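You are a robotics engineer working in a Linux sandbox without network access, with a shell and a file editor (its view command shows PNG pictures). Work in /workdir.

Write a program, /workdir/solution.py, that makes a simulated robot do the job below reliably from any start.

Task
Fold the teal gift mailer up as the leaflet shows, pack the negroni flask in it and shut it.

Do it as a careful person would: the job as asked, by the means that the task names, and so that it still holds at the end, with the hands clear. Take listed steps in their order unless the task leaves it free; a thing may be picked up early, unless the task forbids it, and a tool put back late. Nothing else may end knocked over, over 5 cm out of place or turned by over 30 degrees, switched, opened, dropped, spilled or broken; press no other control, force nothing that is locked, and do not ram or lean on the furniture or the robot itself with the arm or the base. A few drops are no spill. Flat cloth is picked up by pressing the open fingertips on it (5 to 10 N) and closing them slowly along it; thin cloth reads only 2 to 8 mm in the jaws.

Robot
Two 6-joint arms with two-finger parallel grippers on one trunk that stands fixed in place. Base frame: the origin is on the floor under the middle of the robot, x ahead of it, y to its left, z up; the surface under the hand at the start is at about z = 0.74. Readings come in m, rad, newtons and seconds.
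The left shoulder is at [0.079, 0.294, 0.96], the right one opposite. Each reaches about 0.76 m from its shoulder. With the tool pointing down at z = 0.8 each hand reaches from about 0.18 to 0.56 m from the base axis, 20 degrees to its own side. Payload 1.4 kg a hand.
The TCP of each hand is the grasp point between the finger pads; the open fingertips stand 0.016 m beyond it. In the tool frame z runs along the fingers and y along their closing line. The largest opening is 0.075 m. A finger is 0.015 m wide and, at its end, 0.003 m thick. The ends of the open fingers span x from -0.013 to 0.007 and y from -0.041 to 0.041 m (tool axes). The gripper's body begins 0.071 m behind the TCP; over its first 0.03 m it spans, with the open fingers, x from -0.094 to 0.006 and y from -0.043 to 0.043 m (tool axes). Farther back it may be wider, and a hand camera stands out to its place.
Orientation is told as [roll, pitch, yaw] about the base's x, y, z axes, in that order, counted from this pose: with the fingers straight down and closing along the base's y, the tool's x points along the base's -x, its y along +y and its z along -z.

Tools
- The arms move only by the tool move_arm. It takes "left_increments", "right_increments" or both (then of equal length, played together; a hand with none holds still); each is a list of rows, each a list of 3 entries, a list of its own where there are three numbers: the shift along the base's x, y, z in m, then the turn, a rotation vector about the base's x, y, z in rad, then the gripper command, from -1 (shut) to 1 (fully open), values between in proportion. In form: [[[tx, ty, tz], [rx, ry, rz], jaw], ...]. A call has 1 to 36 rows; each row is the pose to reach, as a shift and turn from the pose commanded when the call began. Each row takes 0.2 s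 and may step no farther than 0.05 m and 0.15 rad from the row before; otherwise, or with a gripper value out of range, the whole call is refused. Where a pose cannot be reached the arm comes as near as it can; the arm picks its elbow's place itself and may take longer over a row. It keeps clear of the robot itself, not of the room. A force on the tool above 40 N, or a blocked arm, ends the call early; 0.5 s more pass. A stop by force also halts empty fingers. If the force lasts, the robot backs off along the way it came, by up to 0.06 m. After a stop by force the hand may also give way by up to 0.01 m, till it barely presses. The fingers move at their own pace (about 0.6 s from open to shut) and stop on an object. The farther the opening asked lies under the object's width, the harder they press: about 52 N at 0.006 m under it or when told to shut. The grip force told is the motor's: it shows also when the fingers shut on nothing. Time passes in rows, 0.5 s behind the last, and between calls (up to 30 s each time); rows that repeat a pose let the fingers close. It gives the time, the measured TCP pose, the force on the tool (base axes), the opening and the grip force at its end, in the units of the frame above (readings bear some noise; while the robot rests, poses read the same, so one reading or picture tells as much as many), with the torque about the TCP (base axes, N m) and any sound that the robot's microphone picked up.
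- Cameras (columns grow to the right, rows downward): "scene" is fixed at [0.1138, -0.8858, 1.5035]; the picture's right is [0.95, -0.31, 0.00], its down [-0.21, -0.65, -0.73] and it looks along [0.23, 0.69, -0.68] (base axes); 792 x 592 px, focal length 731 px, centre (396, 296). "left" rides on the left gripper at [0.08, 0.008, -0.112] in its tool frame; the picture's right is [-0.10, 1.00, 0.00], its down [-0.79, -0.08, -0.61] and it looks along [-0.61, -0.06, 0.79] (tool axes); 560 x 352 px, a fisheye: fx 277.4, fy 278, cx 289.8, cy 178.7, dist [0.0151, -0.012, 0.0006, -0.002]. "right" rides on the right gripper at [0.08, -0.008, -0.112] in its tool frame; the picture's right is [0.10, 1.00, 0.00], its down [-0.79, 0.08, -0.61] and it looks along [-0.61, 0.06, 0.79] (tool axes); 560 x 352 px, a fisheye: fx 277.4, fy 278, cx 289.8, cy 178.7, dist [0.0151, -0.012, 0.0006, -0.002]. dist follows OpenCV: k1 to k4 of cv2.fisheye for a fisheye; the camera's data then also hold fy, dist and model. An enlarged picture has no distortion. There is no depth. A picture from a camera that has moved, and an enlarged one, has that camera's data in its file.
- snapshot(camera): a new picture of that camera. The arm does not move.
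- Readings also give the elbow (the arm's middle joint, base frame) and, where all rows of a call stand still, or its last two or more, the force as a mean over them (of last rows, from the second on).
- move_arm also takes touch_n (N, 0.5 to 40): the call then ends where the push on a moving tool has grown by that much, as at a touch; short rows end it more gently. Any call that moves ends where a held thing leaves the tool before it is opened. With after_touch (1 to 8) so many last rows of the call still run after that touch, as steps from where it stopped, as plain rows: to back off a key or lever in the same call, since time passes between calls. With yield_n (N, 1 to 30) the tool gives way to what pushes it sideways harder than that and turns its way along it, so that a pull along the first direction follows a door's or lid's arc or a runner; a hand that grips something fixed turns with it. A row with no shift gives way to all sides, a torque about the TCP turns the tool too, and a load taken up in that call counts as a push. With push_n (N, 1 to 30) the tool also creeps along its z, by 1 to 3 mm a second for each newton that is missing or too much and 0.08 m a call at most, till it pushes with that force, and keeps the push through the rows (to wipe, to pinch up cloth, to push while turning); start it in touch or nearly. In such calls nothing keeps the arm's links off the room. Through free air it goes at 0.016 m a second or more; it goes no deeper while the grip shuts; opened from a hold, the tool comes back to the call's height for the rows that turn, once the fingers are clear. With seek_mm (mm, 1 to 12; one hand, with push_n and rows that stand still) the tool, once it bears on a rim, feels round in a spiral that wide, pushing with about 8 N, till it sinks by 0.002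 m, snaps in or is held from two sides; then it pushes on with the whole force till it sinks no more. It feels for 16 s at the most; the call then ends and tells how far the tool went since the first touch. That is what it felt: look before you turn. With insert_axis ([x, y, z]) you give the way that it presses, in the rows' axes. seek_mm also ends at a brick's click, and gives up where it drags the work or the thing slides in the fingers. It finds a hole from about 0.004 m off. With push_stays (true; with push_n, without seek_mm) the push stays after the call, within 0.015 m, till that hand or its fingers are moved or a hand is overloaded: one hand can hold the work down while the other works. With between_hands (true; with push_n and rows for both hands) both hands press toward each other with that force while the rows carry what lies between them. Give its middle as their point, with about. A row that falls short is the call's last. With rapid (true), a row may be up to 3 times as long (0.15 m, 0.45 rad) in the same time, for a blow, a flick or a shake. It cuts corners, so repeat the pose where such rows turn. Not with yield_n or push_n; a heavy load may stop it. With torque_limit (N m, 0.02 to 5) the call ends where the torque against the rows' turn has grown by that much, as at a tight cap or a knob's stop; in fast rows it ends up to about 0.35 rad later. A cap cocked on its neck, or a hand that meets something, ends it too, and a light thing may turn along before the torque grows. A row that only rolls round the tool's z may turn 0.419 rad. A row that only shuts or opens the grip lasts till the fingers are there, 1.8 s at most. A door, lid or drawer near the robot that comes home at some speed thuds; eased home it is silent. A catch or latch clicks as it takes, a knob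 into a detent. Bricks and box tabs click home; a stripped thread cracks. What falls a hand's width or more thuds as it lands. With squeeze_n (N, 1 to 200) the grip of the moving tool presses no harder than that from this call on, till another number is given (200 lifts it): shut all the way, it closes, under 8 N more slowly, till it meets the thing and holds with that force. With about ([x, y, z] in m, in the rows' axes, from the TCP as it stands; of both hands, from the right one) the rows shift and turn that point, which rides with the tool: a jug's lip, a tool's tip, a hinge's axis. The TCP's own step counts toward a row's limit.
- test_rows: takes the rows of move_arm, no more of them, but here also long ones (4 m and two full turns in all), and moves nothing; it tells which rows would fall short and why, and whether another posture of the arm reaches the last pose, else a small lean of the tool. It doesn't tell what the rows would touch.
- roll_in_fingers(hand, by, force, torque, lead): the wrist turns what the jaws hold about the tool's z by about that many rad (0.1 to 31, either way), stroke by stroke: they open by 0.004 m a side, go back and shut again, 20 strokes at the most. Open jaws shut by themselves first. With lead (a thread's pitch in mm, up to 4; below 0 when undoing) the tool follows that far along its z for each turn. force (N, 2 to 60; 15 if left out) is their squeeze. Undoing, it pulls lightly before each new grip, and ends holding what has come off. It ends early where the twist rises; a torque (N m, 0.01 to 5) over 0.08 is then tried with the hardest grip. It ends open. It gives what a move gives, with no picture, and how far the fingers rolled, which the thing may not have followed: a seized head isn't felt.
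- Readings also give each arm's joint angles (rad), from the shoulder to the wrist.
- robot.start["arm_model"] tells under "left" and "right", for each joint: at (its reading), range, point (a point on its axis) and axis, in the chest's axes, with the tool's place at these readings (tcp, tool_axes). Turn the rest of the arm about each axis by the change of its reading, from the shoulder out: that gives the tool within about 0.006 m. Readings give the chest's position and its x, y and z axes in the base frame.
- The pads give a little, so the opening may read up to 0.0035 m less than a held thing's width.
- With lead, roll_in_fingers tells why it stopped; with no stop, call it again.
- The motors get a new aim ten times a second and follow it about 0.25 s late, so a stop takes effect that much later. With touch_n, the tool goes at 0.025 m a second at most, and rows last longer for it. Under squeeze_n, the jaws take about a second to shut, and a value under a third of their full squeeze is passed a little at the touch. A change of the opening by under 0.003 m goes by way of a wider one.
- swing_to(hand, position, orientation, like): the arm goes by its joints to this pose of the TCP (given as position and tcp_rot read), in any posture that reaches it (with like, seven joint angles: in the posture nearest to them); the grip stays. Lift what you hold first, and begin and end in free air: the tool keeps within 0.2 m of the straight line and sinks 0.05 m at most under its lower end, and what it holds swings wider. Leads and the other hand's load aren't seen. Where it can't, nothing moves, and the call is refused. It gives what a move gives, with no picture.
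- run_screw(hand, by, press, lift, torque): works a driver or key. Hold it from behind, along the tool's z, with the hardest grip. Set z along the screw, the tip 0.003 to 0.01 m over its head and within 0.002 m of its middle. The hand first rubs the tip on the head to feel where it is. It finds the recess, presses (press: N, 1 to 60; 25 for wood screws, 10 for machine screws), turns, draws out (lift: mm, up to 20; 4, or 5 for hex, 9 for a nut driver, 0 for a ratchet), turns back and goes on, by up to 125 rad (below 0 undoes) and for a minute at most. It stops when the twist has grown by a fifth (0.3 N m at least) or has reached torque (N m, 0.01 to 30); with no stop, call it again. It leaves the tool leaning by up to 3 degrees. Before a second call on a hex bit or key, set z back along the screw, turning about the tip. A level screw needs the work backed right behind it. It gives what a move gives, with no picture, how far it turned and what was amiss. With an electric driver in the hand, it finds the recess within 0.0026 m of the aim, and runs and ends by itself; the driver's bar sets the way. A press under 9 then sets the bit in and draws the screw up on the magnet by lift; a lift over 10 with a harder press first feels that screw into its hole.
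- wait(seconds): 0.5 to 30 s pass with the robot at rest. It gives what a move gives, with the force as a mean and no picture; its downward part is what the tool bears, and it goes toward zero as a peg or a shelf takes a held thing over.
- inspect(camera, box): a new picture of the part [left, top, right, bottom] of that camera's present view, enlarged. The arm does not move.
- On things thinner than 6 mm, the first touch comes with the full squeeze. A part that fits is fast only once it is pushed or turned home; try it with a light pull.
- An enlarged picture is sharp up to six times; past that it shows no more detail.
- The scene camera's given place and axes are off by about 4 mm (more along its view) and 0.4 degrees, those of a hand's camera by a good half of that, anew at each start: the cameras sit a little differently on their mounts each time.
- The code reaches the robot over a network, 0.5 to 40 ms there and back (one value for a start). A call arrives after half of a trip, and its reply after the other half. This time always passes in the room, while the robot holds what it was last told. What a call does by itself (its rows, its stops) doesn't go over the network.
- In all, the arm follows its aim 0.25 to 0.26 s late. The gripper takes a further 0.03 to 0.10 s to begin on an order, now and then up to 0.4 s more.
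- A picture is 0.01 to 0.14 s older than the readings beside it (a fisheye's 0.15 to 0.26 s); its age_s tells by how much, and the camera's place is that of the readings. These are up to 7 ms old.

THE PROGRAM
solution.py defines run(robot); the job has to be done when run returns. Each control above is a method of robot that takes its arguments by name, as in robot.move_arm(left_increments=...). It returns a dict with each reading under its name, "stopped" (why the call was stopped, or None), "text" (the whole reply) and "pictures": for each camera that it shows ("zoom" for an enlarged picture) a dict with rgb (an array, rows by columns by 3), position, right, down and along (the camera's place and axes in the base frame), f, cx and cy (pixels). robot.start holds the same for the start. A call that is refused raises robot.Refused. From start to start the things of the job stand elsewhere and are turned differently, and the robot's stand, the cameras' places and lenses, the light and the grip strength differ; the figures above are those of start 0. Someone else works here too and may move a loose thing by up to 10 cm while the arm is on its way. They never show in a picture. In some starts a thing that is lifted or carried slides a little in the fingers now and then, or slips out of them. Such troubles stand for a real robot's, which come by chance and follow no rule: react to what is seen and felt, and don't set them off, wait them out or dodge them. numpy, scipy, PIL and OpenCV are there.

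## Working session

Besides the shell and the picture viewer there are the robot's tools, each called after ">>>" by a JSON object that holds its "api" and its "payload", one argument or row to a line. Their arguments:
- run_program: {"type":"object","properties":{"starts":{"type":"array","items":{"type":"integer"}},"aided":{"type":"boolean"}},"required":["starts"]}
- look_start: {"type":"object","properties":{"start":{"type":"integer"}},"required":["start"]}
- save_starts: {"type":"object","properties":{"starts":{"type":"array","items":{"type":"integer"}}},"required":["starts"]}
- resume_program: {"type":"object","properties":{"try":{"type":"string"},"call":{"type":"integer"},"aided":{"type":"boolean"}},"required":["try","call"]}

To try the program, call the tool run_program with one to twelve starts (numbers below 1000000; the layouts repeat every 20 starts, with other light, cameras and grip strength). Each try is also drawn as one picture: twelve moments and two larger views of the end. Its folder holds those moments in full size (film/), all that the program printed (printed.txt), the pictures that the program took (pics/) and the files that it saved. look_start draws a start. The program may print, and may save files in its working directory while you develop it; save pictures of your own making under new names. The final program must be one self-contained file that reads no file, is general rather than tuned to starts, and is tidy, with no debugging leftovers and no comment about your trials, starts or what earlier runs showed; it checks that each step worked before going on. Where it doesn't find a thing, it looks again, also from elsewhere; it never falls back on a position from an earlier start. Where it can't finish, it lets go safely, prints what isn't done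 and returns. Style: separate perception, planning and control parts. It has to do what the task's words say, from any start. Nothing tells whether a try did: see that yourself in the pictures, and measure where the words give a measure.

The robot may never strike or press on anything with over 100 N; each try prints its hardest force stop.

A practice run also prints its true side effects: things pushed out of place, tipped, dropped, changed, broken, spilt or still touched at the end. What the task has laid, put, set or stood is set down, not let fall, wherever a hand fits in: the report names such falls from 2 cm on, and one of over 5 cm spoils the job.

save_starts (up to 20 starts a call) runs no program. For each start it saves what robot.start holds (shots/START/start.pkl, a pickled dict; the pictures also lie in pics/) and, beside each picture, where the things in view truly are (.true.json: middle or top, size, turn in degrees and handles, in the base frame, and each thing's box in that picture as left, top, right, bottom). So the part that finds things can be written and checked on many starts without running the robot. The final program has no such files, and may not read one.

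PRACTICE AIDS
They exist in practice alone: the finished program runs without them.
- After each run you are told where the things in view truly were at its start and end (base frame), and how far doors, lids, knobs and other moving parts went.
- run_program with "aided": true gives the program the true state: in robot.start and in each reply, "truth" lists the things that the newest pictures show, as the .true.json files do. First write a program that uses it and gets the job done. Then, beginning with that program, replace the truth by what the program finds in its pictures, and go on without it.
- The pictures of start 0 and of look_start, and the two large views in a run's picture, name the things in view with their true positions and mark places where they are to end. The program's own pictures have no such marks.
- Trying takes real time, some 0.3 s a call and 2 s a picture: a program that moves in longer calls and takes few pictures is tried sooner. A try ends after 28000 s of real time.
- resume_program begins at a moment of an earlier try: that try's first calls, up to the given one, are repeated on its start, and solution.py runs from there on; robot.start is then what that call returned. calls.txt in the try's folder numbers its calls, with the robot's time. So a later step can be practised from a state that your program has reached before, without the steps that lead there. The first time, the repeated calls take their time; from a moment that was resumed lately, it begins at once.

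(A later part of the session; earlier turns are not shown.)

```bash
cd /workdir && for k in 44 51 46 59; do echo "=== $k"; awk '/#### step 15/{f=1} f' runs/089_start$k/dev.txt | cut -c1-190 | head -$([ $k = 51 ] && echo 75 || echo 32); done; grep -n "def lid_push" -A48 src/50_plan.py
```

```text
=== 44
#### step 15 shut the lid t=710 real=1455
427 travel  l[43,-26,143] e[-4,4,-3] F[-0,0,1] o74.6 r[-5,90,68] e[-0,1,-0] F[-1,-2,1] o0.0 |  (364,61,6.0) 
428 hold>feel_down  r[-5,89,64] e[0,-0,1] F[0,-2,1] o0.0 |  (364,61,6.0) 
429 hold>feel_down  r[-5,89,60] e[0,-0,-0] F[-0,-0,2] o0.0 |  (364,61,6.0) 
430 hold>feel_down  r[-5,89,57] e[0,-0,0] F[0,0,1] o0.0 |  (364,61,6.0) 
431 hold>feel_down  r[-5,88,57] e[0,-1,3] F[1,-1,5] o0.0 |  (364,61,6.0) 
432 hold>bear  r[-5,89,53] e[-0,1,-3] F[0,-3,19] o0.0 | Rtop=86 Rinner=94 (364,61,6.0) 
433 tuck_flap>push  l[27,-30,150] e[1,-0,-0] F[1,0,-2] o71.7 | lid=4.3 (364,61,6.0) 
434 tuck_flap>push  l[15,-30,152] e[5,-0,0] F[7,-2,-2] o71.9 | Rtop=89 Rinner=91 lid=11 (364,61,7.0) 
435 tuck_flap>push  l[-2,-31,151] e[9,-1,2] F[4,1,2] o71.7 | Rtop=93 Rinner=87 lid=14 back=89 (364,61,7.0) 
436 tuck_flap>push  l[-28,-31,139] e[2,-1,0] F[2,1,4] o71.7 | lid=32 back=91 (364,61,7.0) 
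437 tuck_flap>push  l[-27,-35,130] e[13,-5,5] F[3,6,12] o72.2 |  (364,61,7.0) 
  !! 438 move_arm ['stopped in row 2 (left hand): the held thing left the tool; the commanded pose is now the measured one']
439 tuck_flap  l[4,-38,119] e[33,-8,2] F[1,6,9] o55.1 | flap=109 lid=14 (363,61,7.0) 
440 tuck_flap>push  l[-9,-36,116] e[18,-6,4] F[8,2,2] o50.2 | flap=115 (346,60,10.0) 
441 tuck_flap>push  l[-10,-35,113] e[14,-5,5] F[12,-2,-1] o43.2 | flap=124 (341,60,11.0) 
442 tuck_flap>push  l[-12,-33,111] e[9,-3,5] F[11,-5,-0] o39.3 | flap=131 lid=16 (336,61,13.0) 
  !! 443 move_arm ['stopped in row 1 (left hand): the held thing left the tool; the commanded pose is now the measured one']
444 tuck_flap>push  l[-20,-33,105] e[1,-3,2] F[6,-2,-1] o34.7 | flap=140 lid=26 (334,61,14.0) 
445 tuck_flap>push  l[-24,-33,99] e[0,-3,1] F[-1,2,7] o34.5 | lid=32 (334,61,14.0) 
446 tuck_flap>push  l[-25,-34,97] e[3,-4,6] F[2,2,7] o34.3 |  (334,61,14.0) 
447 tuck_flap>push  l[-25,-34,92] e[6,-4,9] F[2,0,6] o36.4 | flap=137 lid=35 (334,61,14.0) 
448 tuck_flap>push  l[-28,-35,86] e[7,-5,9] F[-1,2,7] o36.6 | Rwing=89 lid=40 (334,61,14.0) 
449 tuck_flap>push  l[-27,-35,84] e[10,-5,11] F[-9,9,17] o36.7 |  (334,61,14.0) 
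450 tuck_flap>push  l[-27,-34,82] e[10,-4,10] F[-8,6,20] o36.7 |  (335,61,14.0) 
## FAIL 450 shut_lid>tuck_flap>push a hand is blocked
  !! 451 move_arm ['stopped in row 7 (left hand): the held thing left the tool; the commanded pose is now the measured one']
452 lift  l[-25,-44,216] e[3,-10,9] F[-1,0,-2] o35.5 | Rwing=85 flap=81 lid=16 (311,56,29.0) 
453 retreat  l[-45,-16,250] e[2,-8,7] F[2,-3,0] o47.4 |  (311,56,29.0) 
454 retreat  r[-15,114,107] e[3,2,-3] F[0,0,-2] o0.0 |  (312,56,29.0) 
455 survey>swing>swing>turn_joints  l[-80,134,205] e[5,-6,5] F[-2,1,-2] o74.5 r[-83,142,198] e[2,2,-2] F[2,2,1] o75.0 |  (312,56,29.0) 
## 457 fit (316,62,28.6) front=85 back=89 lid=17 flap=82 Lfear=88 Lbear=89 Lwing=86 Louter=91 Ltop=89 Linner=93 Rfear=88 Rbear=89 Rwing=82 Router=86 Rtop=34 Rinner=106 a=0.75 2s
=== 51
#### step 15 shut the lid t=660 real=1432
396 travel  l[46,-28,146] e[-2,2,1] F[0,0,1] o75.1 r[-6,89,67] e[-1,0,-1] F[-4,-3,1] o0.0 |  (383,72,2.0) 
397 hold>feel_down  r[-5,89,63] e[0,-0,0] F[0,-1,2] o0.0 |  (383,72,2.0) 
398 hold>feel_down  r[-5,90,59] e[0,1,-1] F[-3,-2,0] o0.0 |  (383,72,2.0) 
399 hold>feel_down  r[-6,88,58] e[-1,-1,1] F[-1,-2,4] o0.0 |  (383,72,2.0) 
400 hold>feel_down  r[-6,88,58] e[-1,-1,4] F[-1,-3,6] o0.0 |  (383,72,2.0) 
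401 hold>bear  r[-7,89,54] e[-1,1,-3] F[-0,-4,20] o0.0 | Rfear=90 (383,72,2.0) 
402 tuck_flap>push  l[29,-30,149] e[2,0,-1] F[6,-1,-0] o72.1 | lid=3.8 (383,72,2.0) 
403 tuck_flap>push  l[14,-30,150] e[4,0,-1] F[6,-1,-1] o72.1 | Rtop=89 Rinner=91 lid=9.6 back=86 (383,72,2.0) 
404 tuck_flap>push  l[-5,-30,149] e[7,-0,1] F[7,-0,1] o72.1 | lid=14 back=91 (383,72,2.0) 
405 tuck_flap>push  l[-28,-30,140] e[2,0,1] F[3,2,3] o72.1 | lid=32 (383,72,2.0) 
406 tuck_flap>push  l[-28,-35,129] e[12,-5,4] F[3,3,6] o73.1 | Rtop=94 flap=51 Rinner=86 lid=35 (383,72,2.0) 
407 tuck_flap  l[15,-37,130] e[43,-7,12] F[5,7,13] o47.6 | flap=112 lid=5.2 (383,72,2.0) 
  !! 408 move_arm ['stopped in row 1 (left hand): the held thing left the tool; the commanded pose is now the measured one']
  !! 409 move_arm ['stopped in row 3 (left hand): the held thing left the tool; the commanded pose is now the measured one']
410 tuck_flap>push  l[-5,-34,117] e[22,-4,4] F[8,2,4] o50.0 | flap=87 (361,71,4.0) 
411 tuck_flap>push  l[-11,-33,113] e[13,-3,5] F[7,-1,-1] o47.6 | flap=91 lid=9.8 (357,72,5.0) 
412 tuck_flap>push  l[-16,-33,109] e[5,-3,3] F[8,-6,0] o47.6 | lid=15 (357,73,5.0) 
413 tuck_flap>push  l[-20,-32,106] e[2,-2,3] F[8,-6,-1] o47.6 | lid=20 (356,73,4.0) 
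414 tuck_flap>push  l[-22,-33,102] e[2,-3,5] F[4,-3,4] o47.6 | lid=24 (356,73,4.0) 
415 tuck_flap>push  l[-26,-33,97] e[2,-3,6] F[-4,3,12] o47.6 | lid=28 (356,73,4.0) 
416 tuck_flap>push  l[-29,-33,92] e[3,-3,8] F[-5,5,15] o47.6 | lid=33 (356,73,4.0) 
417 tuck_flap>push  l[-29,-34,89] e[6,-4,12] F[-6,8,17] o47.6 | lid=36 back=89 (356,73,5.0) 
418 tuck_flap>push  l[-25,-34,88] e[11,-4,15] F[-10,10,18] o47.6 | lid=40 back=85 (356,72,5.0) 
## FAIL 418 shut_lid>tuck_flap>push a hand is blocked
419 lift  l[-33,-29,205] e[-8,5,-9] F[1,0,-2] o47.6 | lid=-12 (400,86,5.0) tilt47
420 retreat  l[-55,4,235] e[-2,-1,-1] F[1,-1,-1] o59.5 | flap=60 lid=-2.8 (401,85,6.0) 
421 retreat  r[-8,135,105] e[2,2,-5] F[1,-0,-2] o0.0 |  (401,85,6.0) 
422 survey>swing>swing>turn_joints  l[-88,139,199] e[-3,-1,-1] F[-2,1,-2] o74.5 r[-86,143,197] e[-1,3,-3] F[2,2,1] o74.8 |  (401,85,6.0) 
## 424 fit (400,86,5.8) front=88 back=76 lid=9.5 flap=58 Lfear=89 Lbear=89 Lwing=84 Louter=91 Ltop=89 Linner=93 Rfear=89 Rbear=89 Rwing=85 Router=91 Rtop=88 Rinner=93 a=0.75 2s
##   true (-1,1,-0.2) Rtop=94 Rinner=85 back=85 lid=-2.8
425 carry>swing>swing>turn_joints  l[-56,28,84] e[1,-0,-1] F[-3,1,-0] o35.4 r[-71,242,168] e[-1,-0,0] F[-4,-1,-1] o74.8 |  (401,85,6.0) 
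426 carry  l[-53,32,30] e[2,4,6] F[-3,1,22] o2.4 |  (402,85,5.0) 
427 carry  l[-51,27,84] e[3,-1,-1] F[1,-0,-2] o29.6 |  (392,76,5.0) 
428 carry>survey>swing>swing>turn_joints  l[-84,142,200] e[1,2,-0] F[2,-0,2] o75.1 r[-84,139,200] e[1,-1,-0] F[2,-0,0] o74.8 |  (392,76,5.0) 
## 430 fit (393,77,4.9) front=88 back=76 lid=10 flap=58 Lfear=89 Lbear=89 Lwing=84 Louter=90 Ltop=90 Linner=93 Rfear=89 Rbear=89 Rwing=85 Router=91 Rtop=88 Rinner=93 a=0.74 1s
##   true (1,1,-0.1) Rtop=94 Rinner=85 back=85 lid=-1.9
431 carry>swing>swing>turn_joints  l[-56,28,86] e[0,0,1] F[-3,2,1] o36.0 r[-71,242,167] e[-1,0,-1] F[-3,-1,-2] o74.8 |  (392,76,5.0) 
432 carry  l[-54,27,24] e[0,-1,0] F[-3,4,1] o2.0 |  (392,76,5.0) 
433 carry  l[-51,27,85] e[3,-1,-0] F[-0,0,-2] o30.3 |  (387,70,1.0) 
434 carry>survey>swing>swing>turn_joints  l[-84,142,201] e[1,2,1] F[2,-1,0] o75.1 r[-84,140,200] e[1,0,-0] F[0,0,1] o74.8 |  (387,70,1.0) 
## 436 fit (387,71,1.1) front=88 back=78 lid=8.6 flap=58 Lfear=88 Lbear=89 Lwing=84 Louter=90 Ltop=90 Linner=93 Rfear=89 Rbear=89 Rwing=85 Router=90 Rtop=89 Rinner=93 a=0.82 1s
##   true (0,1,0.1) Rtop=94 Rinner=85 back=85 lid=-1.8 Ltop=87
437 travel  l[44,-27,148] e[-1,3,1] F[0,-0,1] o75.1 r[-4,89,69] e[1,-0,1] F[-1,-1,1] o0.0 |  (387,70,1.0) 
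438 hold>feel_down  r[-5,90,62] e[-0,1,-1] F[-2,0,2] o0.0 |  (387,70,1.0) 
439 hold>feel_down  r[-6,90,60] e[-1,1,0] F[0,-0,0] o0.0 |  (387,70,1.0) 
440 hold>feel_down  r[-6,89,58] e[-1,0,1] F[-4,-2,3] o0.0 |  (387,70,1.0) 
441 hold>feel_down  r[-6,88,57] e[-1,-1,3] F[-1,-3,6] o0.0 |  (387,70,1.0) 
442 hold>bear  r[-7,89,54] e[-1,1,-3] F[2,-3,19] o0.0 |  (387,70,1.0) 
443 tuck_flap>push  l[27,-29,149] e[0,1,-1] F[6,-0,-0] o72.1 | lid=3.1 (387,70,1.0) 
444 tuck_flap>push  l[14,-30,150] e[4,0,-1] F[6,-1,-1] o72.1 | lid=12 (387,70,1.0) 
445 tuck_flap>push  l[-5,-30,149] e[6,-0,0] F[6,0,0] o72.1 | lid=20 back=88 (387,70,1.0) 
446 tuck_flap>push  l[-28,-31,140] e[2,-1,1] F[3,1,2] o72.1 | lid=32 back=91 (387,70,1.0) 
447 tuck_flap>push  l[-25,-36,128] e[15,-6,3] F[5,3,9] o72.1 |  (387,70,1.0) 
  !! 448 move_arm ['stopped in row 2 (left hand): the held thing left the tool; the commanded pose is now the measured one']
449 tuck_flap  l[9,-35,121] e[37,-5,4] F[4,4,4] o52.7 | flap=98 lid=5.7 (381,70,2.0) 
  !! 450 move_arm ['stopped in row 2 (left hand): the held thing left the tool; the commanded pose is now the measured one']
451 tuck_flap>push  l[-5,-33,116] e[22,-3,4] F[8,2,3] o50.3 | lid=11 flap=59 (371,71,3.0) 
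452 tuck_flap>push  l[-7,-32,112] e[17,-2,4] F[10,-3,-0] o44.5 | flap=68 (366,72,4.0) 
453 tuck_flap>push  l[-10,-31,109] e[11,-1,3] F[9,-7,1] o43.9 | lid=17 (365,73,4.0) 
454 tuck_flap>push  l[-14,-30,106] e[8,-0,3] F[6,-7,0] o43.5 | lid=21 (364,74,4.0) 
455 tuck_flap>push  l[-17,-30,102] e[8,0,5] F[5,-7,2] o43.5 | lid=25 flap=70 (364,74,4.0) 
456 tuck_flap>push  l[-20,-29,97] e[8,1,6] F[0,-5,9] o43.5 | lid=30 (364,74,4.0) 
457 tuck_flap>push  l[-22,-29,92] e[9,1,8] F[-7,2,17] o43.5 | lid=35 (365,74,3.0) 
458 tuck_flap>push  l[-22,-31,89] e[12,-1,12] F[-6,3,19] o43.5 | lid=41 back=87 (365,74,3.0) 
459 tuck_flap>push  l[-20,-31,88] e[16,-1,15] F[-11,12,21] o43.5 | lid=43 back=85 (365,74,3.0) 
## FAIL 459 shut_lid>tuck_flap>push a hand is blocked
  !! 460 move_arm ['stopped in row 7 (left hand): the held thing left the tool; the commanded pose is now the measured one']
461 lift  l[-20,-34,215] e[0,-3,2] F[2,-1,-1] o36.0 | flap=47 lid=14 back=91 (359,76,5.0) 
462 retreat  l[-42,-3,246] e[1,-2,1] F[0,-2,1] o48.3 |  (359,76,5.0) 
463 retreat  r[-19,118,108] e[2,2,-2] F[-0,-0,-1] o0.0 |  (360,71,6.0) 
464 survey>swing>swing>turn_joints  l[-83,139,201] e[2,-1,1] F[-2,0,-2] o75.1 r[-85,143,198] e[0,3,-2] F[2,2,-0] o74.8 |  (360,71,6.0) 
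## 466 fit (360,72,6.4) front=88 back=89 lid=17 flap=48 Lfear=88 Lbear=89 Lwing=84 Louter=91 Ltop=91 Linner=93 Rfear=89 Rbear=89 Rwing=85 Router=90 Rtop=89 Rinner=93 a=0.77 2s
##   true (0,1,0.4) Rtop=93 Rinner=86 Ltop=87
467 carry>swing>swing>turn_joints  l[-58,29,84] e[-1,1,-1] F[-1,0,0] o36.0 r[-71,242,167] e[-1,0,-1] F[2,1,2] o74.8 | flap=61 lid=19 (395,6,13.0) 
=== 46
#### step 15 shut the lid t=686 real=1416
414 travel  l[44,-28,145] e[-3,2,-1] F[0,1,1] o74.9 r[-5,89,69] e[0,0,1] F[-3,-2,1] o0.0 |  (384,67,4.0) 
415 hold>feel_down  r[-6,88,64] e[-1,-1,1] F[1,-1,2] o0.0 |  (384,67,4.0) 
416 hold>feel_down  r[-5,89,60] e[-0,-0,0] F[-4,-2,1] o0.0 |  (384,67,4.0) 
417 hold>feel_down  r[-5,89,59] e[0,-0,2] F[-4,-2,4] o0.0 |  (384,67,4.0) 
418 hold>feel_down  r[-5,87,58] e[0,-2,4] F[-4,-5,8] o0.0 |  (384,67,4.0) 
419 hold>bear  r[-6,88,55] e[-1,1,-3] F[1,-3,19] o0.0 | Rtop=87 Rinner=93 (384,67,4.0) 
420 tuck_flap>push  l[28,-30,149] e[1,0,-1] F[4,-1,-0] o71.9 | lid=4.1 (384,67,4.0) 
421 tuck_flap>push  l[14,-30,150] e[4,-0,-1] F[6,-1,-1] o71.9 | Rtop=92 Rinner=89 lid=12 (384,67,4.0) 
422 tuck_flap>push  l[-3,-30,150] e[9,-0,1] F[5,-1,1] o71.9 | lid=14 back=90 (384,67,4.0) 
423 tuck_flap>push  l[-28,-31,140] e[2,-1,1] F[2,1,4] o71.9 | lid=32 (384,67,4.0) 
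424 tuck_flap>push  l[-39,-32,127] e[0,-2,2] F[2,1,4] o71.9 | Rwing=90 lid=45 (384,67,4.0) 
425 tuck_flap  l[-28,-32,119] e[-0,-2,2] F[4,-1,0] o53.1 |  (384,67,4.0) 
426 tuck_flap>push  l[-32,-30,112] e[-5,0,-0] F[1,-1,2] o48.2 | flap=64 lid=50 (384,67,4.0) 
427 tuck_flap>push  l[-31,-28,107] e[-7,2,-2] F[-1,0,2] o42.6 | flap=78 lid=53 (384,67,4.0) 
428 tuck_flap>push  l[-27,-28,103] e[-6,2,-3] F[-2,0,3] o36.3 | flap=98 (384,68,4.0) 
429 tuck_flap>push  l[-28,-28,99] e[-7,2,-4] F[-2,0,3] o33.7 | flap=104 lid=56 (384,68,4.0) 
430 tuck_flap>push  l[-28,-28,96] e[-3,2,-2] F[-2,1,2] o33.7 | flap=110 lid=59 (384,68,4.0) 
431 tuck_flap>push  l[-29,-29,89] e[-1,1,-1] F[-4,2,4] o33.7 | flap=113 (384,68,4.0) 
432 tuck_flap>push  l[-23,-31,89] e[8,-1,5] F[-2,1,4] o35.3 | flap=124 lid=56 (384,68,4.0) 
433 tuck_flap>push  l[-26,-33,85] e[8,-3,8] F[-3,2,5] o35.6 |  (384,68,4.0) 
434 tuck_flap>push  l[-29,-33,79] e[7,-3,6] F[-4,3,5] o36.0 | flap=118 lid=63 (384,68,4.0) 
435 tuck_flap>push  l[-31,-33,77] e[6,-3,5] F[-2,1,3] o36.0 |  (384,68,4.0) 
436 tuck_flap>push  l[-35,-33,76] e[2,-3,4] F[2,-2,2] o36.0 | flap=113 lid=67 (384,68,4.0) 
437 tuck_flap>push  l[-34,-32,76] e[3,-2,4] F[2,-1,2] o36.0 |  (384,68,4.0) 
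438 tuck_flap>push  l[-46,-28,67] e[-4,2,-5] F[-2,1,3] o37.3 | flap=98 lid=79 (384,68,4.0) 
439 push  l[-50,-28,69] e[3,2,-2] F[0,1,3] o52.5 |  (384,68,4.0) 
440 push  l[-66,-29,61] e[-3,1,-2] F[2,1,3] o65.7 | flap=93 lid=87 (384,68,4.0) 
441 push  l[-73,-27,52] e[-8,3,-4] F[2,0,0] o71.6 | flap=88 lid=91 Lwing=89 (384,68,4.0) 
442 push  l[-71,-26,49] e[-5,4,-4] F[-8,7,20] o71.3 | flap=86 (384,68,4.0) 
444 shut_lid  l[-62,-32,145] e[4,-2,2] F[-0,-0,-3] o71.6 | lid=96 flap=82 back=86 (384,68,4.0) 
445 lift  r[-3,88,117] e[2,1,-1] F[0,0,-2] o0.0 | Rwing=88 (384,68,4.0) 
=== 59
#### step 15 shut the lid t=706 real=1510
422 travel  l[47,-27,145] e[-1,3,-1] F[0,0,1] o74.8 r[-5,89,69] e[0,0,1] F[-3,-1,1] o0.0 |  (374,51,3.0) 
423 hold>feel_down  r[-4,89,64] e[1,0,1] F[-2,-1,1] o0.0 |  (374,51,3.0) 
424 hold>feel_down  r[-6,89,60] e[-1,0,0] F[-2,-1,0] o0.0 |  (374,51,3.0) 
425 hold>feel_down  r[-5,89,58] e[-0,-0,1] F[-2,-2,4] o0.0 |  (374,51,3.0) 
426 hold>feel_down  r[-6,88,58] e[-1,-1,4] F[0,-2,8] o0.0 |  (374,51,3.0) 
427 hold>bear  r[-6,89,55] e[-0,1,-3] F[1,-3,21] o0.0 | Rinner=96 (374,51,3.0) 
428 tuck_flap>push  l[28,-30,151] e[1,-0,1] F[5,-1,0] o71.7 | lid=4.3 (374,51,3.0) 
429 tuck_flap>push  l[13,-30,151] e[3,0,0] F[6,-1,-0] o72.0 | Rtop=86 Rinner=94 lid=9.7 back=86 (374,51,3.0) 
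430 tuck_flap>push  l[-4,-31,150] e[7,-1,2] F[6,-0,1] o72.0 | lid=13 back=91 (374,51,3.0) 
431 tuck_flap>push  l[-28,-32,140] e[1,-2,1] F[2,1,3] o72.0 | lid=32 (374,51,3.0) 
432 tuck_flap>push  l[-40,-31,127] e[-0,-1,2] F[2,2,4] o71.7 | Rwing=89 Rtop=88 lid=46 (374,51,3.0) 
433 tuck_flap  l[-29,-32,120] e[-0,-2,3] F[4,-1,1] o53.8 | flap=57 (374,51,3.0) 
434 tuck_flap>push  l[-30,-30,113] e[-3,0,1] F[3,-1,1] o49.0 | flap=70 lid=49 (374,52,3.0) 
435 tuck_flap>push  l[-33,-28,107] e[-8,2,-2] F[1,-1,2] o42.3 | flap=77 lid=54 (374,52,3.0) 
436 tuck_flap>push  l[-24,-29,107] e[-3,1,1] F[-2,0,2] o36.4 | flap=106 (374,52,3.0) 
437 tuck_flap>push  l[-26,-29,102] e[-5,1,-1] F[-3,-0,3] o33.6 | flap=110 (374,52,3.0) 
438 tuck_flap>push  l[-30,-29,94] e[-5,1,-4] F[-5,2,5] o33.6 | lid=60 (374,52,3.0) 
439 tuck_flap>push  l[-33,-29,87] e[-5,1,-4] F[-5,2,4] o33.6 | lid=65 (374,52,3.0) 
440 tuck_flap>push  l[-32,-29,82] e[-0,1,-2] F[-4,1,5] o35.0 | flap=113 Rinner=92 lid=67 (374,52,3.0) 
441 tuck_flap>push  l[-32,-30,79] e[2,-0,1] F[-3,2,4] o36.4 |  (374,52,3.0) 
442 tuck_flap>push  l[-32,-31,77] e[5,-1,4] F[-5,2,2] o36.1 |  (374,52,3.0) 
  !! 443 move_arm ['stopped in row 1 (left hand): the held thing left the tool; the commanded pose is now the measured one']
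444 tuck_flap>push  l[-31,-32,77] e[6,-2,5] F[0,-2,2] o35.8 | Rtop=91 flap=116 Rinner=89 (374,52,3.0) 
445 tuck_flap>push  l[-33,-33,77] e[4,-3,5] F[1,-1,4] o35.8 | Rtop=93 Rinner=87 (374,52,3.0) 
446 tuck_flap>push  l[-34,-33,76] e[3,-3,4] F[2,-1,4] o35.8 |  (374,52,3.0) 
447 tuck_flap>push  l[-36,-33,75] e[5,-3,2] F[-2,0,2] o36.4 | flap=102 lid=73 (374,52,3.0) 
448 push  l[-47,-31,72] e[6,-1,2] F[-1,0,2] o52.1 | flap=99 lid=78 (374,52,3.0) 
449 push  l[-62,-28,62] e[0,2,-1] F[2,1,4] o66.4 | flap=93 lid=86 (374,52,3.0) 
450 push  l[-71,-27,53] e[-6,3,-2] F[2,0,4] o72.5 | flap=88 lid=91 (374,52,3.0) 
451 push  l[-66,-27,49] e[-0,3,-4] F[-10,10,22] o72.2 | flap=81 lid=98 back=85 (374,52,3.0) 
453 shut_lid  l[-62,-32,145] e[3,-2,2] F[1,-0,-2] o72.5 |  (374,52,3.0) 
377:def lid_push(lid, short, pitch, opening=72, off=0):
378-    """The rear finger on the lid, so many mm short of the flap."""
379-    clear = rotv((0, -lid * DEG, 0)) @ (off * MM, 0, 0)
380-    return astride_lid(outside("lid", lid, 0, -short) + clear, pitch, opening * MM)
381-
382-
383-def lid_corner(lid, flap, past=31):
384-    """One finger on the lid and one on the flap: between them they set both angles."""
385-    rear = outside("lid", lid, flap, -28)
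386-    span = rear - outside("flap", lid, flap, past)
387-    return astride_lid(rear, np.arctan2(span[2], span[0]) / DEG, np.linalg.norm(span))
388-
389-
390-def flask_grips():
391-    """Hand poses across the flask's body, in its frame; the upright ones first."""
392-    leans = sorted(((pitch, roll) for pitch in (0, -10, 10, -20, 20, -30, 30, -40) for roll in (0, -8, 8)),
393-                   key=lambda lean: abs(lean[0]) + 4 * abs(lean[1]))
394-    return [pose(rotv((0, 0, yaw)) @ attitude(LEFT, 0, *lean), (0, 0, 0.006))
395-            for lean in leans for yaw in (0, np.pi)]
396-
397-
398-def flask_hover(grip):
399-    """Above a grip, from where the hand's camera sees the whole flask."""
400-    return Aim(shift(0, 0, 0.04) @ grip @ shift(0.035, 0, -0.06), FULL_OPENING)
401-
402-
403-def flask_room(flask, site, table):
404-    """How far a flask lies from the table's edges and from what is swept over."""
405-    outline = apply(flask, FLASK_OUTLINE)
406-    return min(table.within(outline) - 0.015,
407-               *(-MM * cv2.pointPolygonTest(SWEPT, tuple(point[:2] / MM), True) for point in outline - site))
408-
409-
410-def plan_site(table, shoulder):
411-    """A shift of all places of work that keeps the mailer on the table, and good spots for the flask."""
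412-    floor = np.array([(u, v, 0) for u in (-0.04, 0.04) for v in (-0.047, 0.047)])
413-    spots = [on_table((x, y, yaw)) for x in np.arange(0.355, 0.66, 0.02) for y in np.arange(0.1, 0.46, 0.02)
414-             for yaw in np.arange(0, 360, 30) * DEG]
415-    spots = [spot for spot in spots if table.within(apply(spot, FLASK_OUTLINE)) > 0.015]
416-
417-    def merit(spot, site):
418-        way = (spot[:3, 3] - shoulder)[:2]
419-        strain = np.linalg.norm(way) + 0.2 * abs(way @ spot[:2, 1])
420-        return min(flask_room(spot, site, table), 0.022) - 0.02 * strain - 0.3 * max(strain - 0.56, 0)
421-
422-    options = []
423-    for back in np.arange(0, 0.11, 0.02):
424-        site = np.array([0.25 * back, -back, 0])
425-        support = min(table.within(apply(on_table(place + site), floor))
```

```bash
cd /workdir && sed -n 1,75p src/30_card.py; sed -n 318,377p src/50_plan.py; for d in runs/089_start* runs/088_start*; do echo $d; grep -n "^## [0-9]* fit\|^##   true\|step 15" $d/dev.txt | grep -B2 "step 15" | grep -o "[LR]wing=[0-9.]*\|[LR]top=[0-9.]*\|[LR]outer=[0-9.]*\|true\|back=[0-9]*" | tr '\n' ' '; echo;  done
```

```text
# =============================================================================
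# Model of the mailer and the flask
#
# The mailer's frame lies under the middle of its floor: u toward the lid, v to the left.
# =============================================================================

THICK = 0.0026
FLASK_WIDTH, FLASK_HEIGHT = 0.057, 0.027
FLASK_FOOT, FLASK_CAP = -0.048, 0.077
FLASK_OUTLINE = np.array([(x, s * y, 0) for s in SIDES for x, y in ((-48, 29), (0, 29), (48, 29), (77, 10))[::s]]) * MM


class Panel:
    """A stiff piece of the blank; outline and hinge are in mm, as it lies flat."""

    def __init__(self, parent, hinge, axis, outline):
        self.parent = parent
        self.hinge = np.r_[np.array(hinge) * MM, THICK / 2]
        self.axis = np.r_[axis, 0.0]
        if cv2.contourArea(np.float32(outline), True) < 0:
            outline = outline[::-1]
        self.outline = np.array(outline) * MM
        self.solid = Solid([(u, v, z) for u, v in self.outline for z in (0, THICK)])
        border, edge, out = [], [], []
        for a, b in zip(self.outline, np.roll(self.outline, -1, 0)):
            length = np.linalg.norm(b - a)
            border += [np.r_[point, THICK / 2] for point in np.linspace(a, b, int(length / 0.03) + 2)[:-1]]
            if length > 0.006 and max(abs(a[1]), abs(b[1])) < 0.211:
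                count = int(length / 0.004)
                edge += [np.r_[a + (i + 0.5) / count * (b - a), 0] for i in range(count)]
                out += [np.r_[b[1] - a[1], a[0] - b[0], 0] / length] * count
        self.border, self.edge, self.out = np.array(border), np.array(edge), np.array(out)
        self.cut = np.ones(len(edge), bool)

    def borders_on(self, other, within):
        """Which points of the edge have the other panel just beyond them in the flat blank."""
        return np.array([cv2.pointPolygonTest(np.float32(other.outline / MM), tuple(point[:2] / MM), False) >= 0
                         for point in self.edge + within * self.out])


def make_panels():
    def mirrored(half):
        return half + [(u, -v) for u, v in half[::-1]]

    panels = {
        "floor": Panel(None, (0, 0), (1, 0), mirrored([(-54, 93.2), (54, 93.2)])),
        "front": Panel("floor", (-54, 0), (0, 1), mirrored(
            [(-99, 0.1), (-100.4, 5.2), (-104.2, 9.1), (-109.6, 10.5), (-109.6, 90.8), (-54, 90.8)])),
        "back": Panel("floor", (54, 0), (0, -1), mirrored([(54, 90.8), (109, 90.8)])),
        "lid": Panel("back", (109, 0), (0, -1), mirrored([(109, 83.3), (215, 83.3)])),
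        "flap": Panel("lid", (213.5, 0), (0, -1), mirrored(
            [(213.5, 78.1), (244, 78.1), (251.3, 76), (258.3, 71.6), (262.6, 64.6), (264.7, 57)]))}
    ear = [(57.7, 90), (57.7, 137), (61.5, 141), (92, 141), (105.6, 117), (108, 90)]
    beside = [
        ("front ear", "front", 90, [(-u, v) for u, v in ear]),
        ("back ear", "back", 90, ear),
        ("wing", "lid", 82, [(113, 82), (114.3, 90), (117.7, 98), (125, 107.2), (138, 117.5),
                             (157.5, 129), (192.5, 129), (209.3, 82)]),
        ("outer", "floor", 93.2, [(-54.5, 93.2), (-55.8, 99), (-55.8, 149.8), (55.8, 149.8),
                                  (55.8, 99), (54.5, 93.2)]),
        ("top", "outer", 148.3, [(-51.8, 148.3), (-51.5, 155.2), (51.5, 155.2), (51.8, 148.3)]),
        ("inner", "top", 155.2, [(-51.5, 155.2), (-48.7, 209.8), (-39, 209.8), (-37, 212.8),
                                 (-20, 212.8), (-18, 209.8), (18, 209.8), (20, 212.8), (37, 212.8),
                                 (39, 209.8), (48.7, 209.8), (51.5, 155.2)])]
    for s in SIDES:
        for name, parent, hinge, outline in beside:
            panels[name, s] = Panel(parent if parent in panels else (parent, s), (0, s * hinge),
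                                    (s, 0), [(u, s * v) for u, v in outline])
    for panel in list(panels.values())[1:]:
        parent = panels[panel.parent]
        panel.cut &= ~panel.borders_on(parent, 0.002)
        parent.cut &= ~parent.borders_on(panel, 0.002)
    return panels


    """How a panel has moved from where it is when back wall, lid and flap stand upright."""
    return panel_frames(folds)[panel] @ inv(UPRIGHT[panel])


def wing_pinch(side, angle, opening, off=0, above=0):
    v, z = (114, 124 + above) + off * unit(40)
    return aim(side, 54, v, z, (90, 0, 50), opening).moved(
        riding(("wing", side), {"back": 87, "lid": 2, ("wing", side): angle}))


def wing_stop(side, v=96.5, z=28):
    """A fingertip beside the mailer, which keeps it from turning with the far wing."""
    return aim(side, -42, v, z, (15, -10, 52))


def wing_turn(side, mailer, place, keys):
    """Both hands' ways through keys of (wing's angle, share of the mailer's turn against it)."""
    turned = place + (0.008, 0.015 * (side - 1), (4 - 12 * side) * DEG)
    ways = {side: [], -side: []}
    for angle, part in keys:
        frame = inv(mailer.frame) @ blend(mailer.frame, on_table(turned), part)
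        ways[side].append(wing_pinch(side, angle, 0).moved(frame))
        ways[-side].append(wing_stop(-side).moved(frame))
    return ways


def pitched(pitch, out):
    """Axes of the left hand, closing across the lid's creases and pitched toward the front."""
    return rotv((0, -pitch * DEG, 0)) @ attitude(LEFT, 90, 0, out)


def flap_pinch(angle, pitch, opening, newtons=0, off=0, lid=-3):
    spot = np.r_[54, (15, 196) + off * unit(60)] * MM
    spot = apply(riding("flap", {"back": 87, "lid": lid, "flap": angle}), spot)
    return Aim(pose(pitched(pitch, 22), spot), opening * MM, (0.25 * newtons, 0, -newtons))


def over_right_wall():
    """The way of the right hand as it comes to hold the mailer down by its side wall."""
    return [aim(RIGHT, -5, v, z, (0, 0, 33)) for v, z in ((135, 100), (100, 80), (89, 68))]


def outside(panel, lid, flap, past):
    """A point on the outside of lid or flap, so many mm past the crease between them."""
    return apply(riding(panel, {"back": 91, "lid": lid, "flap": flap}), np.array([55.3, -30, 160.8 + past]) * MM)


def lid_lean(folds):
    """The lid's angle that would put its upper edge where it is, if the back wall stood upright."""
    u, _, z = apply(riding("lid", folds), np.array([55.3, 0, 160.8]) * MM) - outside("lid", 0, 0, -106)
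    return np.arctan2(-u, z) / DEG - 1


def astride_lid(rear, pitch, opening):
    """Open jaws whose rear finger touches the given point."""
    spot = rear + rotv((0, -pitch * DEG, 0)) @ (-opening / 2, 0, 0.003)
    return Aim(pose(pitched(pitch, 42), spot), opening)


def lid_push(lid, short, pitch, opening=72, off=0):
runs/089_start44
back=79 Lwing=85 Louter=90 Ltop=89 Rwing=85 Router=91 Rtop=33 true Rtop=84 back=84 
runs/089_start46
back=78 Lwing=85 Louter=91 Ltop=89 Rwing=85 Router=91 Rtop=89 true Rtop=83 back=84 
runs/089_start48
back=80 Lwing=85 Louter=90 Ltop=89 Rwing=85 Router=91 Rtop=88 true back=83 Ltop=80 Rtop=82 
runs/089_start51
back=78 Lwing=84 Louter=91 Ltop=89 Rwing=85 Router=91 Rtop=88 true back=84 
runs/089_start55
back=79 Lwing=84 Louter=90 Ltop=88 Rwing=85 Router=91 Rtop=87 true Ltop=84 back=84 
runs/089_start57
back=77 Lwing=84 Louter=90 Ltop=88 Rwing=85 Router=91 Rtop=88 true back=83 Rtop=81 
runs/089_start58
back=75 Lwing=84 Louter=90 Ltop=43 Rwing=85 Router=92 Rtop=88 true Rtop=81 back=83 Ltop=80 
runs/089_start59
back=78 Lwing=85 Louter=90 Ltop=88 Rwing=86 Router=92 Rtop=88 true back=83 Ltop=84 Rtop=82 
runs/088_start40
back=76 Lwing=85 Louter=89 Ltop=88 Rwing=86 Router=91 Rtop=87 true Ltop=80 back=84 
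runs/088_start41
back=77 Lwing=84 Louter=90 Ltop=89 Rwing=86 Router=91 Rtop=88 true back=83 Ltop=81 Rtop=80 
runs/088_start44

runs/088_start46

runs/088_start48

runs/088_start50
back=76 Lwing=85 Louter=90 Ltop=88 Rwing=85 Router=91 Rtop=88 true back=84 Rtop=83 
runs/088_start51

runs/088_start53
back=78 Lwing=84 Louter=90 Ltop=88 Rwing=85 Router=91 Rtop=87 true back=84 Ltop=82 
runs/088_start55

runs/088_start58
```

```bash
cd /workdir && awk '/#### step 12/{f=1} /#### step 14/{f=0} f' runs/089_start51/dev.txt | cut -c1-200 | grep -v "^## [0-9]* fit\|true\|turn_joints"; echo; awk '$1>=331 && $1<=339 || /!! 33[5-9]/' runs/089_start44/dev.txt | grep -v "^##\|^==" | cut -c1-230; echo;  awk '$1>=328 && $1<=333 || /!! 33[0-3]/' runs/089_start59/dev.txt | grep -v "^##\|^==" | cut -c1-230; echo; awk '($1>=278 && $1<=284) || ($1>=354 && $1<=358) || /!! (283|356)/' runs/089_start58/dev.txt | grep -v "^##\|^==" | cut -c1-250; sed -n 318,346p src/70_job.py
```

```text
#### step 12 fold the lid's right wing t=568 real=1271
356 travel  r[60,131,156] e[2,1,-1] F[-4,-1,0] o59.8 l[-43,115,38] e[-1,3,-2] F[-2,-1,0] o0.0 |  (374,71,2.0) 
357 fold_wing  r[57,114,122] e[-1,-0,-2] F[0,-1,0] o2.0 l[-43,96,28] e[-1,-0,0] F[0,2,1] o0.0 | lid=2.2 (375,70,2.0) 
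358 fold_wing  r[71,71,124] e[5,-4,-0] F[-2,-5,-0] o2.0 l[-53,54,27] e[-1,3,-1] F[-0,2,2] o0.0 | Rwing=150 flap=-3.5 (390,43,17.0) 
360 fold_wing  r[26,85,125] e[-0,3,0] F[2,3,-0] o2.0 l[-42,97,29] e[-0,1,1] F[-1,-2,0] o0.0 | Rwing=94 flap=-1.4 (367,65,5.0) 
361 fold_wing  r[28,83,175] e[1,1,0] F[0,0,-3] o29.6 l[-55,133,81] e[0,-2,1] F[0,0,-3] o0.0 | Rwing=86 (367,66,5.0) 
362 travel  r[-49,132,175] e[6,2,0] F[2,2,0] o29.6 |  (367,66,5.0) 
== checkpoint 365
#### step 13 fold the lid's left wing t=592 real=1317
367 carry  l[-55,28,24] e[-0,0,-0] F[2,-3,6] o2.0 |  (364,65,5.0) 
368 carry  l[-53,26,85] e[1,-2,-0] F[1,0,-1] o30.3 |  (384,69,1.0) 
372 travel  l[56,132,155] e[0,3,-2] F[-4,-1,-0] o59.8 r[-45,115,37] e[-3,3,-3] F[0,1,2] o0.0 |  (384,69,1.0) 
373 fold_wing  l[57,114,122] e[1,-0,-2] F[-3,0,0] o2.0 r[-42,96,28] e[0,-0,0] F[-2,-1,3] o0.0 | Lwing=4.4 (384,70,1.0) 
374 fold_wing  l[59,44,124] e[4,-3,-0] F[-3,3,1] o2.0 r[-55,89,27] e[-1,1,-1] F[0,-0,-2] o0.0 | Lwing=150 flap=-3.8 (389,67,-9.0) 
376 fold_wing  l[24,86,123] e[-2,4,-1] F[4,-2,-1] o2.0 r[-42,97,28] e[0,0,-0] F[-2,-1,1] o0.0 | Lwing=90 flap=-1.3 (382,73,3.0) 
377 fold_wing  l[28,80,176] e[1,-2,2] F[0,1,-2] o30.3 r[-52,131,83] e[3,-4,3] F[-0,0,-2] o0.0 | Lwing=86 (383,71,2.0) 
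378 travel  l[-55,130,176] e[0,0,1] F[0,-0,-2] o30.3 |  (383,71,2.0) 
== checkpoint 381

331 let_go  l[-28,62,92] e[5,-1,2] F[0,-1,-2] o0.0 B87/86 |  (372,103,0.0) 
332 pinch_side>push  r[-17,80,21] e[1,0,1] F[-2,-3,3] o32.1 B87/87 | Rinner=49 (372,104,0.0) 
333 pinch_side>push  r[-20,78,9] e[-2,1,-1] F[-1,-1,4] o38.2 B88/87 |  (372,102,0.0) 
334 pinch_side  r[-19,90,10] e[-1,1,0] F[-1,-2,0] o8.7 B87/87 | Router=90 Rinner=108 Rtop=72 (374,104,-1.0) 
335 latch_side  r[-18,90,11] e[-0,1,1] F[-2,-2,1] o8.7 B87/87 |  (373,105,-1.0) 
336 latch_side  r[-20,92,6] e[-2,3,1] F[-3,-2,27] o8.7 B87/87 |  (373,105,-1.0) 
  !! 337 move_arm ['stopped in row 3 (right hand): the force on the tool passed its limit at 40 N (the readings are from after the stop); the commanded pose is now the measured one']
337 latch_side  r[-20,90,3] e[0,-0,0] F[-3,-2,1] o9.7 B87/87 | Rinner=101 Rtop=79 (373,105,-1.0) 
338 retreat  l[-49,74,136] e[2,-1,1] F[1,1,-2] o0.0 B86/86/87 |  (373,105,-1.0) 
339 retreat  r[-38,94,107] e[0,2,-3] F[0,-0,-2] o25.0 B87/86/87 |  (373,106,-1.0) 

328 pinch_side>push  r[-19,76,10] e[-1,-0,-0] F[-1,-1,2] o38.4 B87/88 |  (385,79,-7.0) 
329 pinch_side  r[-18,89,10] e[-0,-1,-0] F[-3,-3,0] o8.7 B88/87 | Rinner=105 Rtop=75 (386,81,-7.0) 
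330 latch_side  r[-18,89,10] e[0,-1,0] F[-1,2,-0] o8.7 B88/88 |  (386,81,-7.0) 
331 latch_side  r[-20,92,5] e[-2,2,-0] F[-3,-2,28] o8.7 B88/88 |  (386,81,-7.0) 
  !! 332 move_arm ['stopped in row 3 (right hand): the force on the tool passed its limit at 40 N (the readings are from after the stop); the commanded pose is now the measured one']
332 latch_side  r[-18,91,5] e[0,-0,0] F[-1,-0,7] o12.6 B88/88 | Rinner=101 Rtop=78 (386,81,-7.0) 
333 retreat  l[-54,75,136] e[-1,1,1] F[1,-2,-2] o0.0 B89/88/88 |  (386,81,-7.0) 

278 roll_over>ease_back_wall  r[24,92,34] e[1,0,0] F[-4,-1,3] o2.0 B86/86/85 |  (397,-53,1.0) 
279 roll_over>push  l[-18,79,39] e[-0,0,1] F[-0,-1,4] o40.5 B86/86 | Ltop=76 (397,-53,1.0) 
280 roll_over>push  l[-17,85,28] e[1,3,-2] F[-2,3,4] o23.8 B88/86 | Linner=58 Ltop=98 (398,-53,1.0) 
281 pinch_side>push  l[-18,80,20] e[-0,0,0] F[-3,3,4] o32.0 B88/86 | Linner=52 (398,-53,1.0) 
282 pinch_side>push  l[-19,76,10] e[-1,-1,0] F[1,0,3] o38.2 B88/86 |  (398,-53,1.0) 
  !! 283 move_arm ['stopped in row 4 (right hand): the force on the tool passed its limit at 40 N (the readings are from after the stop); the commanded pose is now the measured one']
283 pinch_side  l[-19,88,9] e[0,0,0] F[5,-3,2] o8.5 B86/86 | Linner=110 Ltop=70 (398,-55,1.0) 
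284 retreat  l[-36,87,111] e[2,-2,1] F[1,0,-1] o20.5 B88/85/86 |  (399,-54,0.0) 
354 roll_over>pry_side_up>survey>swing>swing>turn_joints  r[-80,138,136] e[-0,-2,1] F[1,-1,-2] o74.7 B84/83/83/83 |  (395,42,-15.0) 
  !! 356 move_arm ["stopped in row 9 (right hand): the force on the tool passed its limit at 57 N (the readings are from after the stop) (hand on the robot's body); the commanded pose is now the measured one"]
356 roll_over  r[-34,224,50] e[0,-0,0] F[1,-1,0] o0.0 B84/83/83 |  (395,42,-15.0) 
357 retreat  l[-33,61,112] e[2,2,2] F[-0,-1,-2] o0.0 B84/83 |  (395,42,-15.0) 
358 retreat  r[-44,263,106] e[3,5,-4] F[-0,1,-1] o0.0 B84/84/83 |  (395,42,-15.0) 
        raise Failed("the flask is not in the mailer")

    def lay_flask_in(self, grip, low, high):
        """Carry the flask low to the mailer, see that it still sits right in the fingers, and set it in."""
        self.motion.path({LEFT: low}, 0.1, carrying=True)
        if not self.holds_flask():
            raise Failed("the flask has slipped out")
        ground = self.servos[LEFT].tip() @ inv(grip)
        held = find_flask(self.look(LEFT)[0], ground, (0.13, 0.06))
        if held is not None and abs((inv(ground) @ held)[0, 3]) > 0.014:
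            self.motion.path({LEFT: low[::-1]}, 0.1, carrying=True)
            raise Failed("the flask has slid in the fingers")
        self.motion.path({LEFT: high}, 0.13, carrying=True)
        self.set_flask_down(0.066)
        self.travel({LEFT: [aim(LEFT, -8, 0, 80, (90, -7, 5), 66), aim(LEFT, -16, 30, 100, (90, -7, 0), 75)]})

    # ---- the tray ----

    def carry(self, place, angle):
        """Move the mailer by its front wall, and leave that wall at an angle."""
        for _ in range(self.TRIES):
            now, before = np.clip(self.mailer.folds["front"], 65, 90), self.mailer
            try:
                self.swing({LEFT: front_grip(now, 85, 36), RIGHT: aside(RIGHT)})
                self.go({LEFT: [front_grip(now, 24, opening) for opening in (36, 0, 0)]}, 0.1)
                self.check_pinch(LEFT)
                self.mailer = Mailer(place, {**before.folds, "front": angle})
                self.go({LEFT: [front_grip(angle, *key) for key in ((24, 0, 1.5), (24, 0), (24, 30), (85, 30))]})
            except Failed:
```

```bash
cd /workdir && for d in runs/089_start{46,48,55,57,58,59} runs/088_start{40,41,50,53}; do echo $d; awk '/#### step 15/{f=1} f' $d/dev.txt | grep "^## [0-9]* fit\|^##   true" | grep -o "^## [0-9]*\|true\|back=[0-9]*\|lid=[0-9.-]*\|a=[0-9.]*" | tr '\n' ' '; echo; done; grep -n "class MailerFit" -A135 src/45_find.py src/40_see.py | cut -d- -f3- | grep -n "def find" -A75 | cut -d- -f2-; cat fit.py
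```

```text
runs/089_start46
## 448 back=89 lid=92 a=0.80 ##  true back=86 lid=96 
runs/089_start48
## 564 back=91 lid=91 a=0.86 ##  true 
runs/089_start55
## 471 back=91 lid=92 a=0.81 ##  true 
runs/089_start57
## 437 back=90 lid=92 a=0.80 ##  true 
runs/089_start58
## 499 back=86 lid=89 a=0.76 ##  true lid=98 ## 516 back=87 lid=89 a=0.76 ##  true lid=98 ## 534 back=87 lid=89 a=0.70 ##  true lid=98 
runs/089_start59
## 457 back=87 lid=89 a=0.78 ##  true lid=98 ## 473 back=87 lid=89 a=0.80 ##  true lid=98 ## 489 back=87 lid=89 a=0.78 ##  true lid=98 
runs/088_start40
## 466 back=86 lid=108 a=0.87 ##  true lid=84 ## 496 back=85 lid=86 a=0.84 ##  true ## 526 back=85 lid=86 a=0.73 ##  true 
runs/088_start41
## 461 back=90 lid=93 a=0.85 ##  true 
runs/088_start50

runs/088_start53
## 449 back=89 lid=95 a=0.84 ##  true 
134:    def find(self, guesses, doubtful):
        """The best of the guesses, fitted; the doubtful creases may stand at any angle."""
        mailer = max((self.slide(guess, (0.016, 0.008, 0.004, 0.002)) for guess in guesses),
import solution as S, sys, glob
from solution import *
def unpack(p):
    pic,png,side,cam,hands=p;pic=dict(pic,rgb=cv2.imdecode(np.frombuffer(png,np.uint8),1))
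    H=[part for s,(tip,o) in zip(SIDES,hands) for n,part in hand_solids(tip,o).items() if s!=side or n not in('camera','bracket','motor')]
    return Sight(View(pic,side),cam,H)
def load(f):
    a,g,d,tr=pickle.load(open(f,'rb'));return [unpack(p) for p in a],[Mailer(*x) for x in g],d,tr
def draw(F,m,z=2):
    out=[]
    for s in F.sights:
        im=cv2.resize(np.uint8(s.view.rgb)[...,::-1],None,fx=z,fy=z,interpolation=cv2.INTER_CUBIC)
        _,_,px,n=F.edges(s,m,PANELS);off,fo=F.teal_ends(s,px,n,3)
        for p,o,f in zip(px,off,fo): cv2.circle(im,tuple(np.int32((p+.5)*z)),1,(0,255,255) if f and abs(o)<1.5 else (0,0,255),-1)
        out.append(im)
    return out
if __name__=='__main__':
    ims=[]
    for pat in sys.argv[1:]:
        for f in sorted(glob.glob('runs/'+pat+'.pkl')):
            s,g,d,tr=load(f);F=MailerFit(s);t=time.time();m,a=F.find(g,d);t=time.time()-t
            bad={k:v for k,v in tr[1].items() if abs(v-m.folds[k])>6} if tr else {k:0 for k in d}
            if bad or a<.7: print(f[5:-4],'a=%.2f %.1fs'%(a,t),' '.join('%s %.0f/%.0f'%(nm(k),m.folds[k],v) for k,v in bad.items()))
            if len(ims)<4: ims+=draw(F,m)
    ims=[i[:560,110:1010] for i in ims];ims+=[ims[0]*0]*(len(ims)%2)
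    cv2.imwrite('pics/m.png',np.vstack([np.hstack(ims[i:i+2]) for i in range(0,len(ims),2)]))
```

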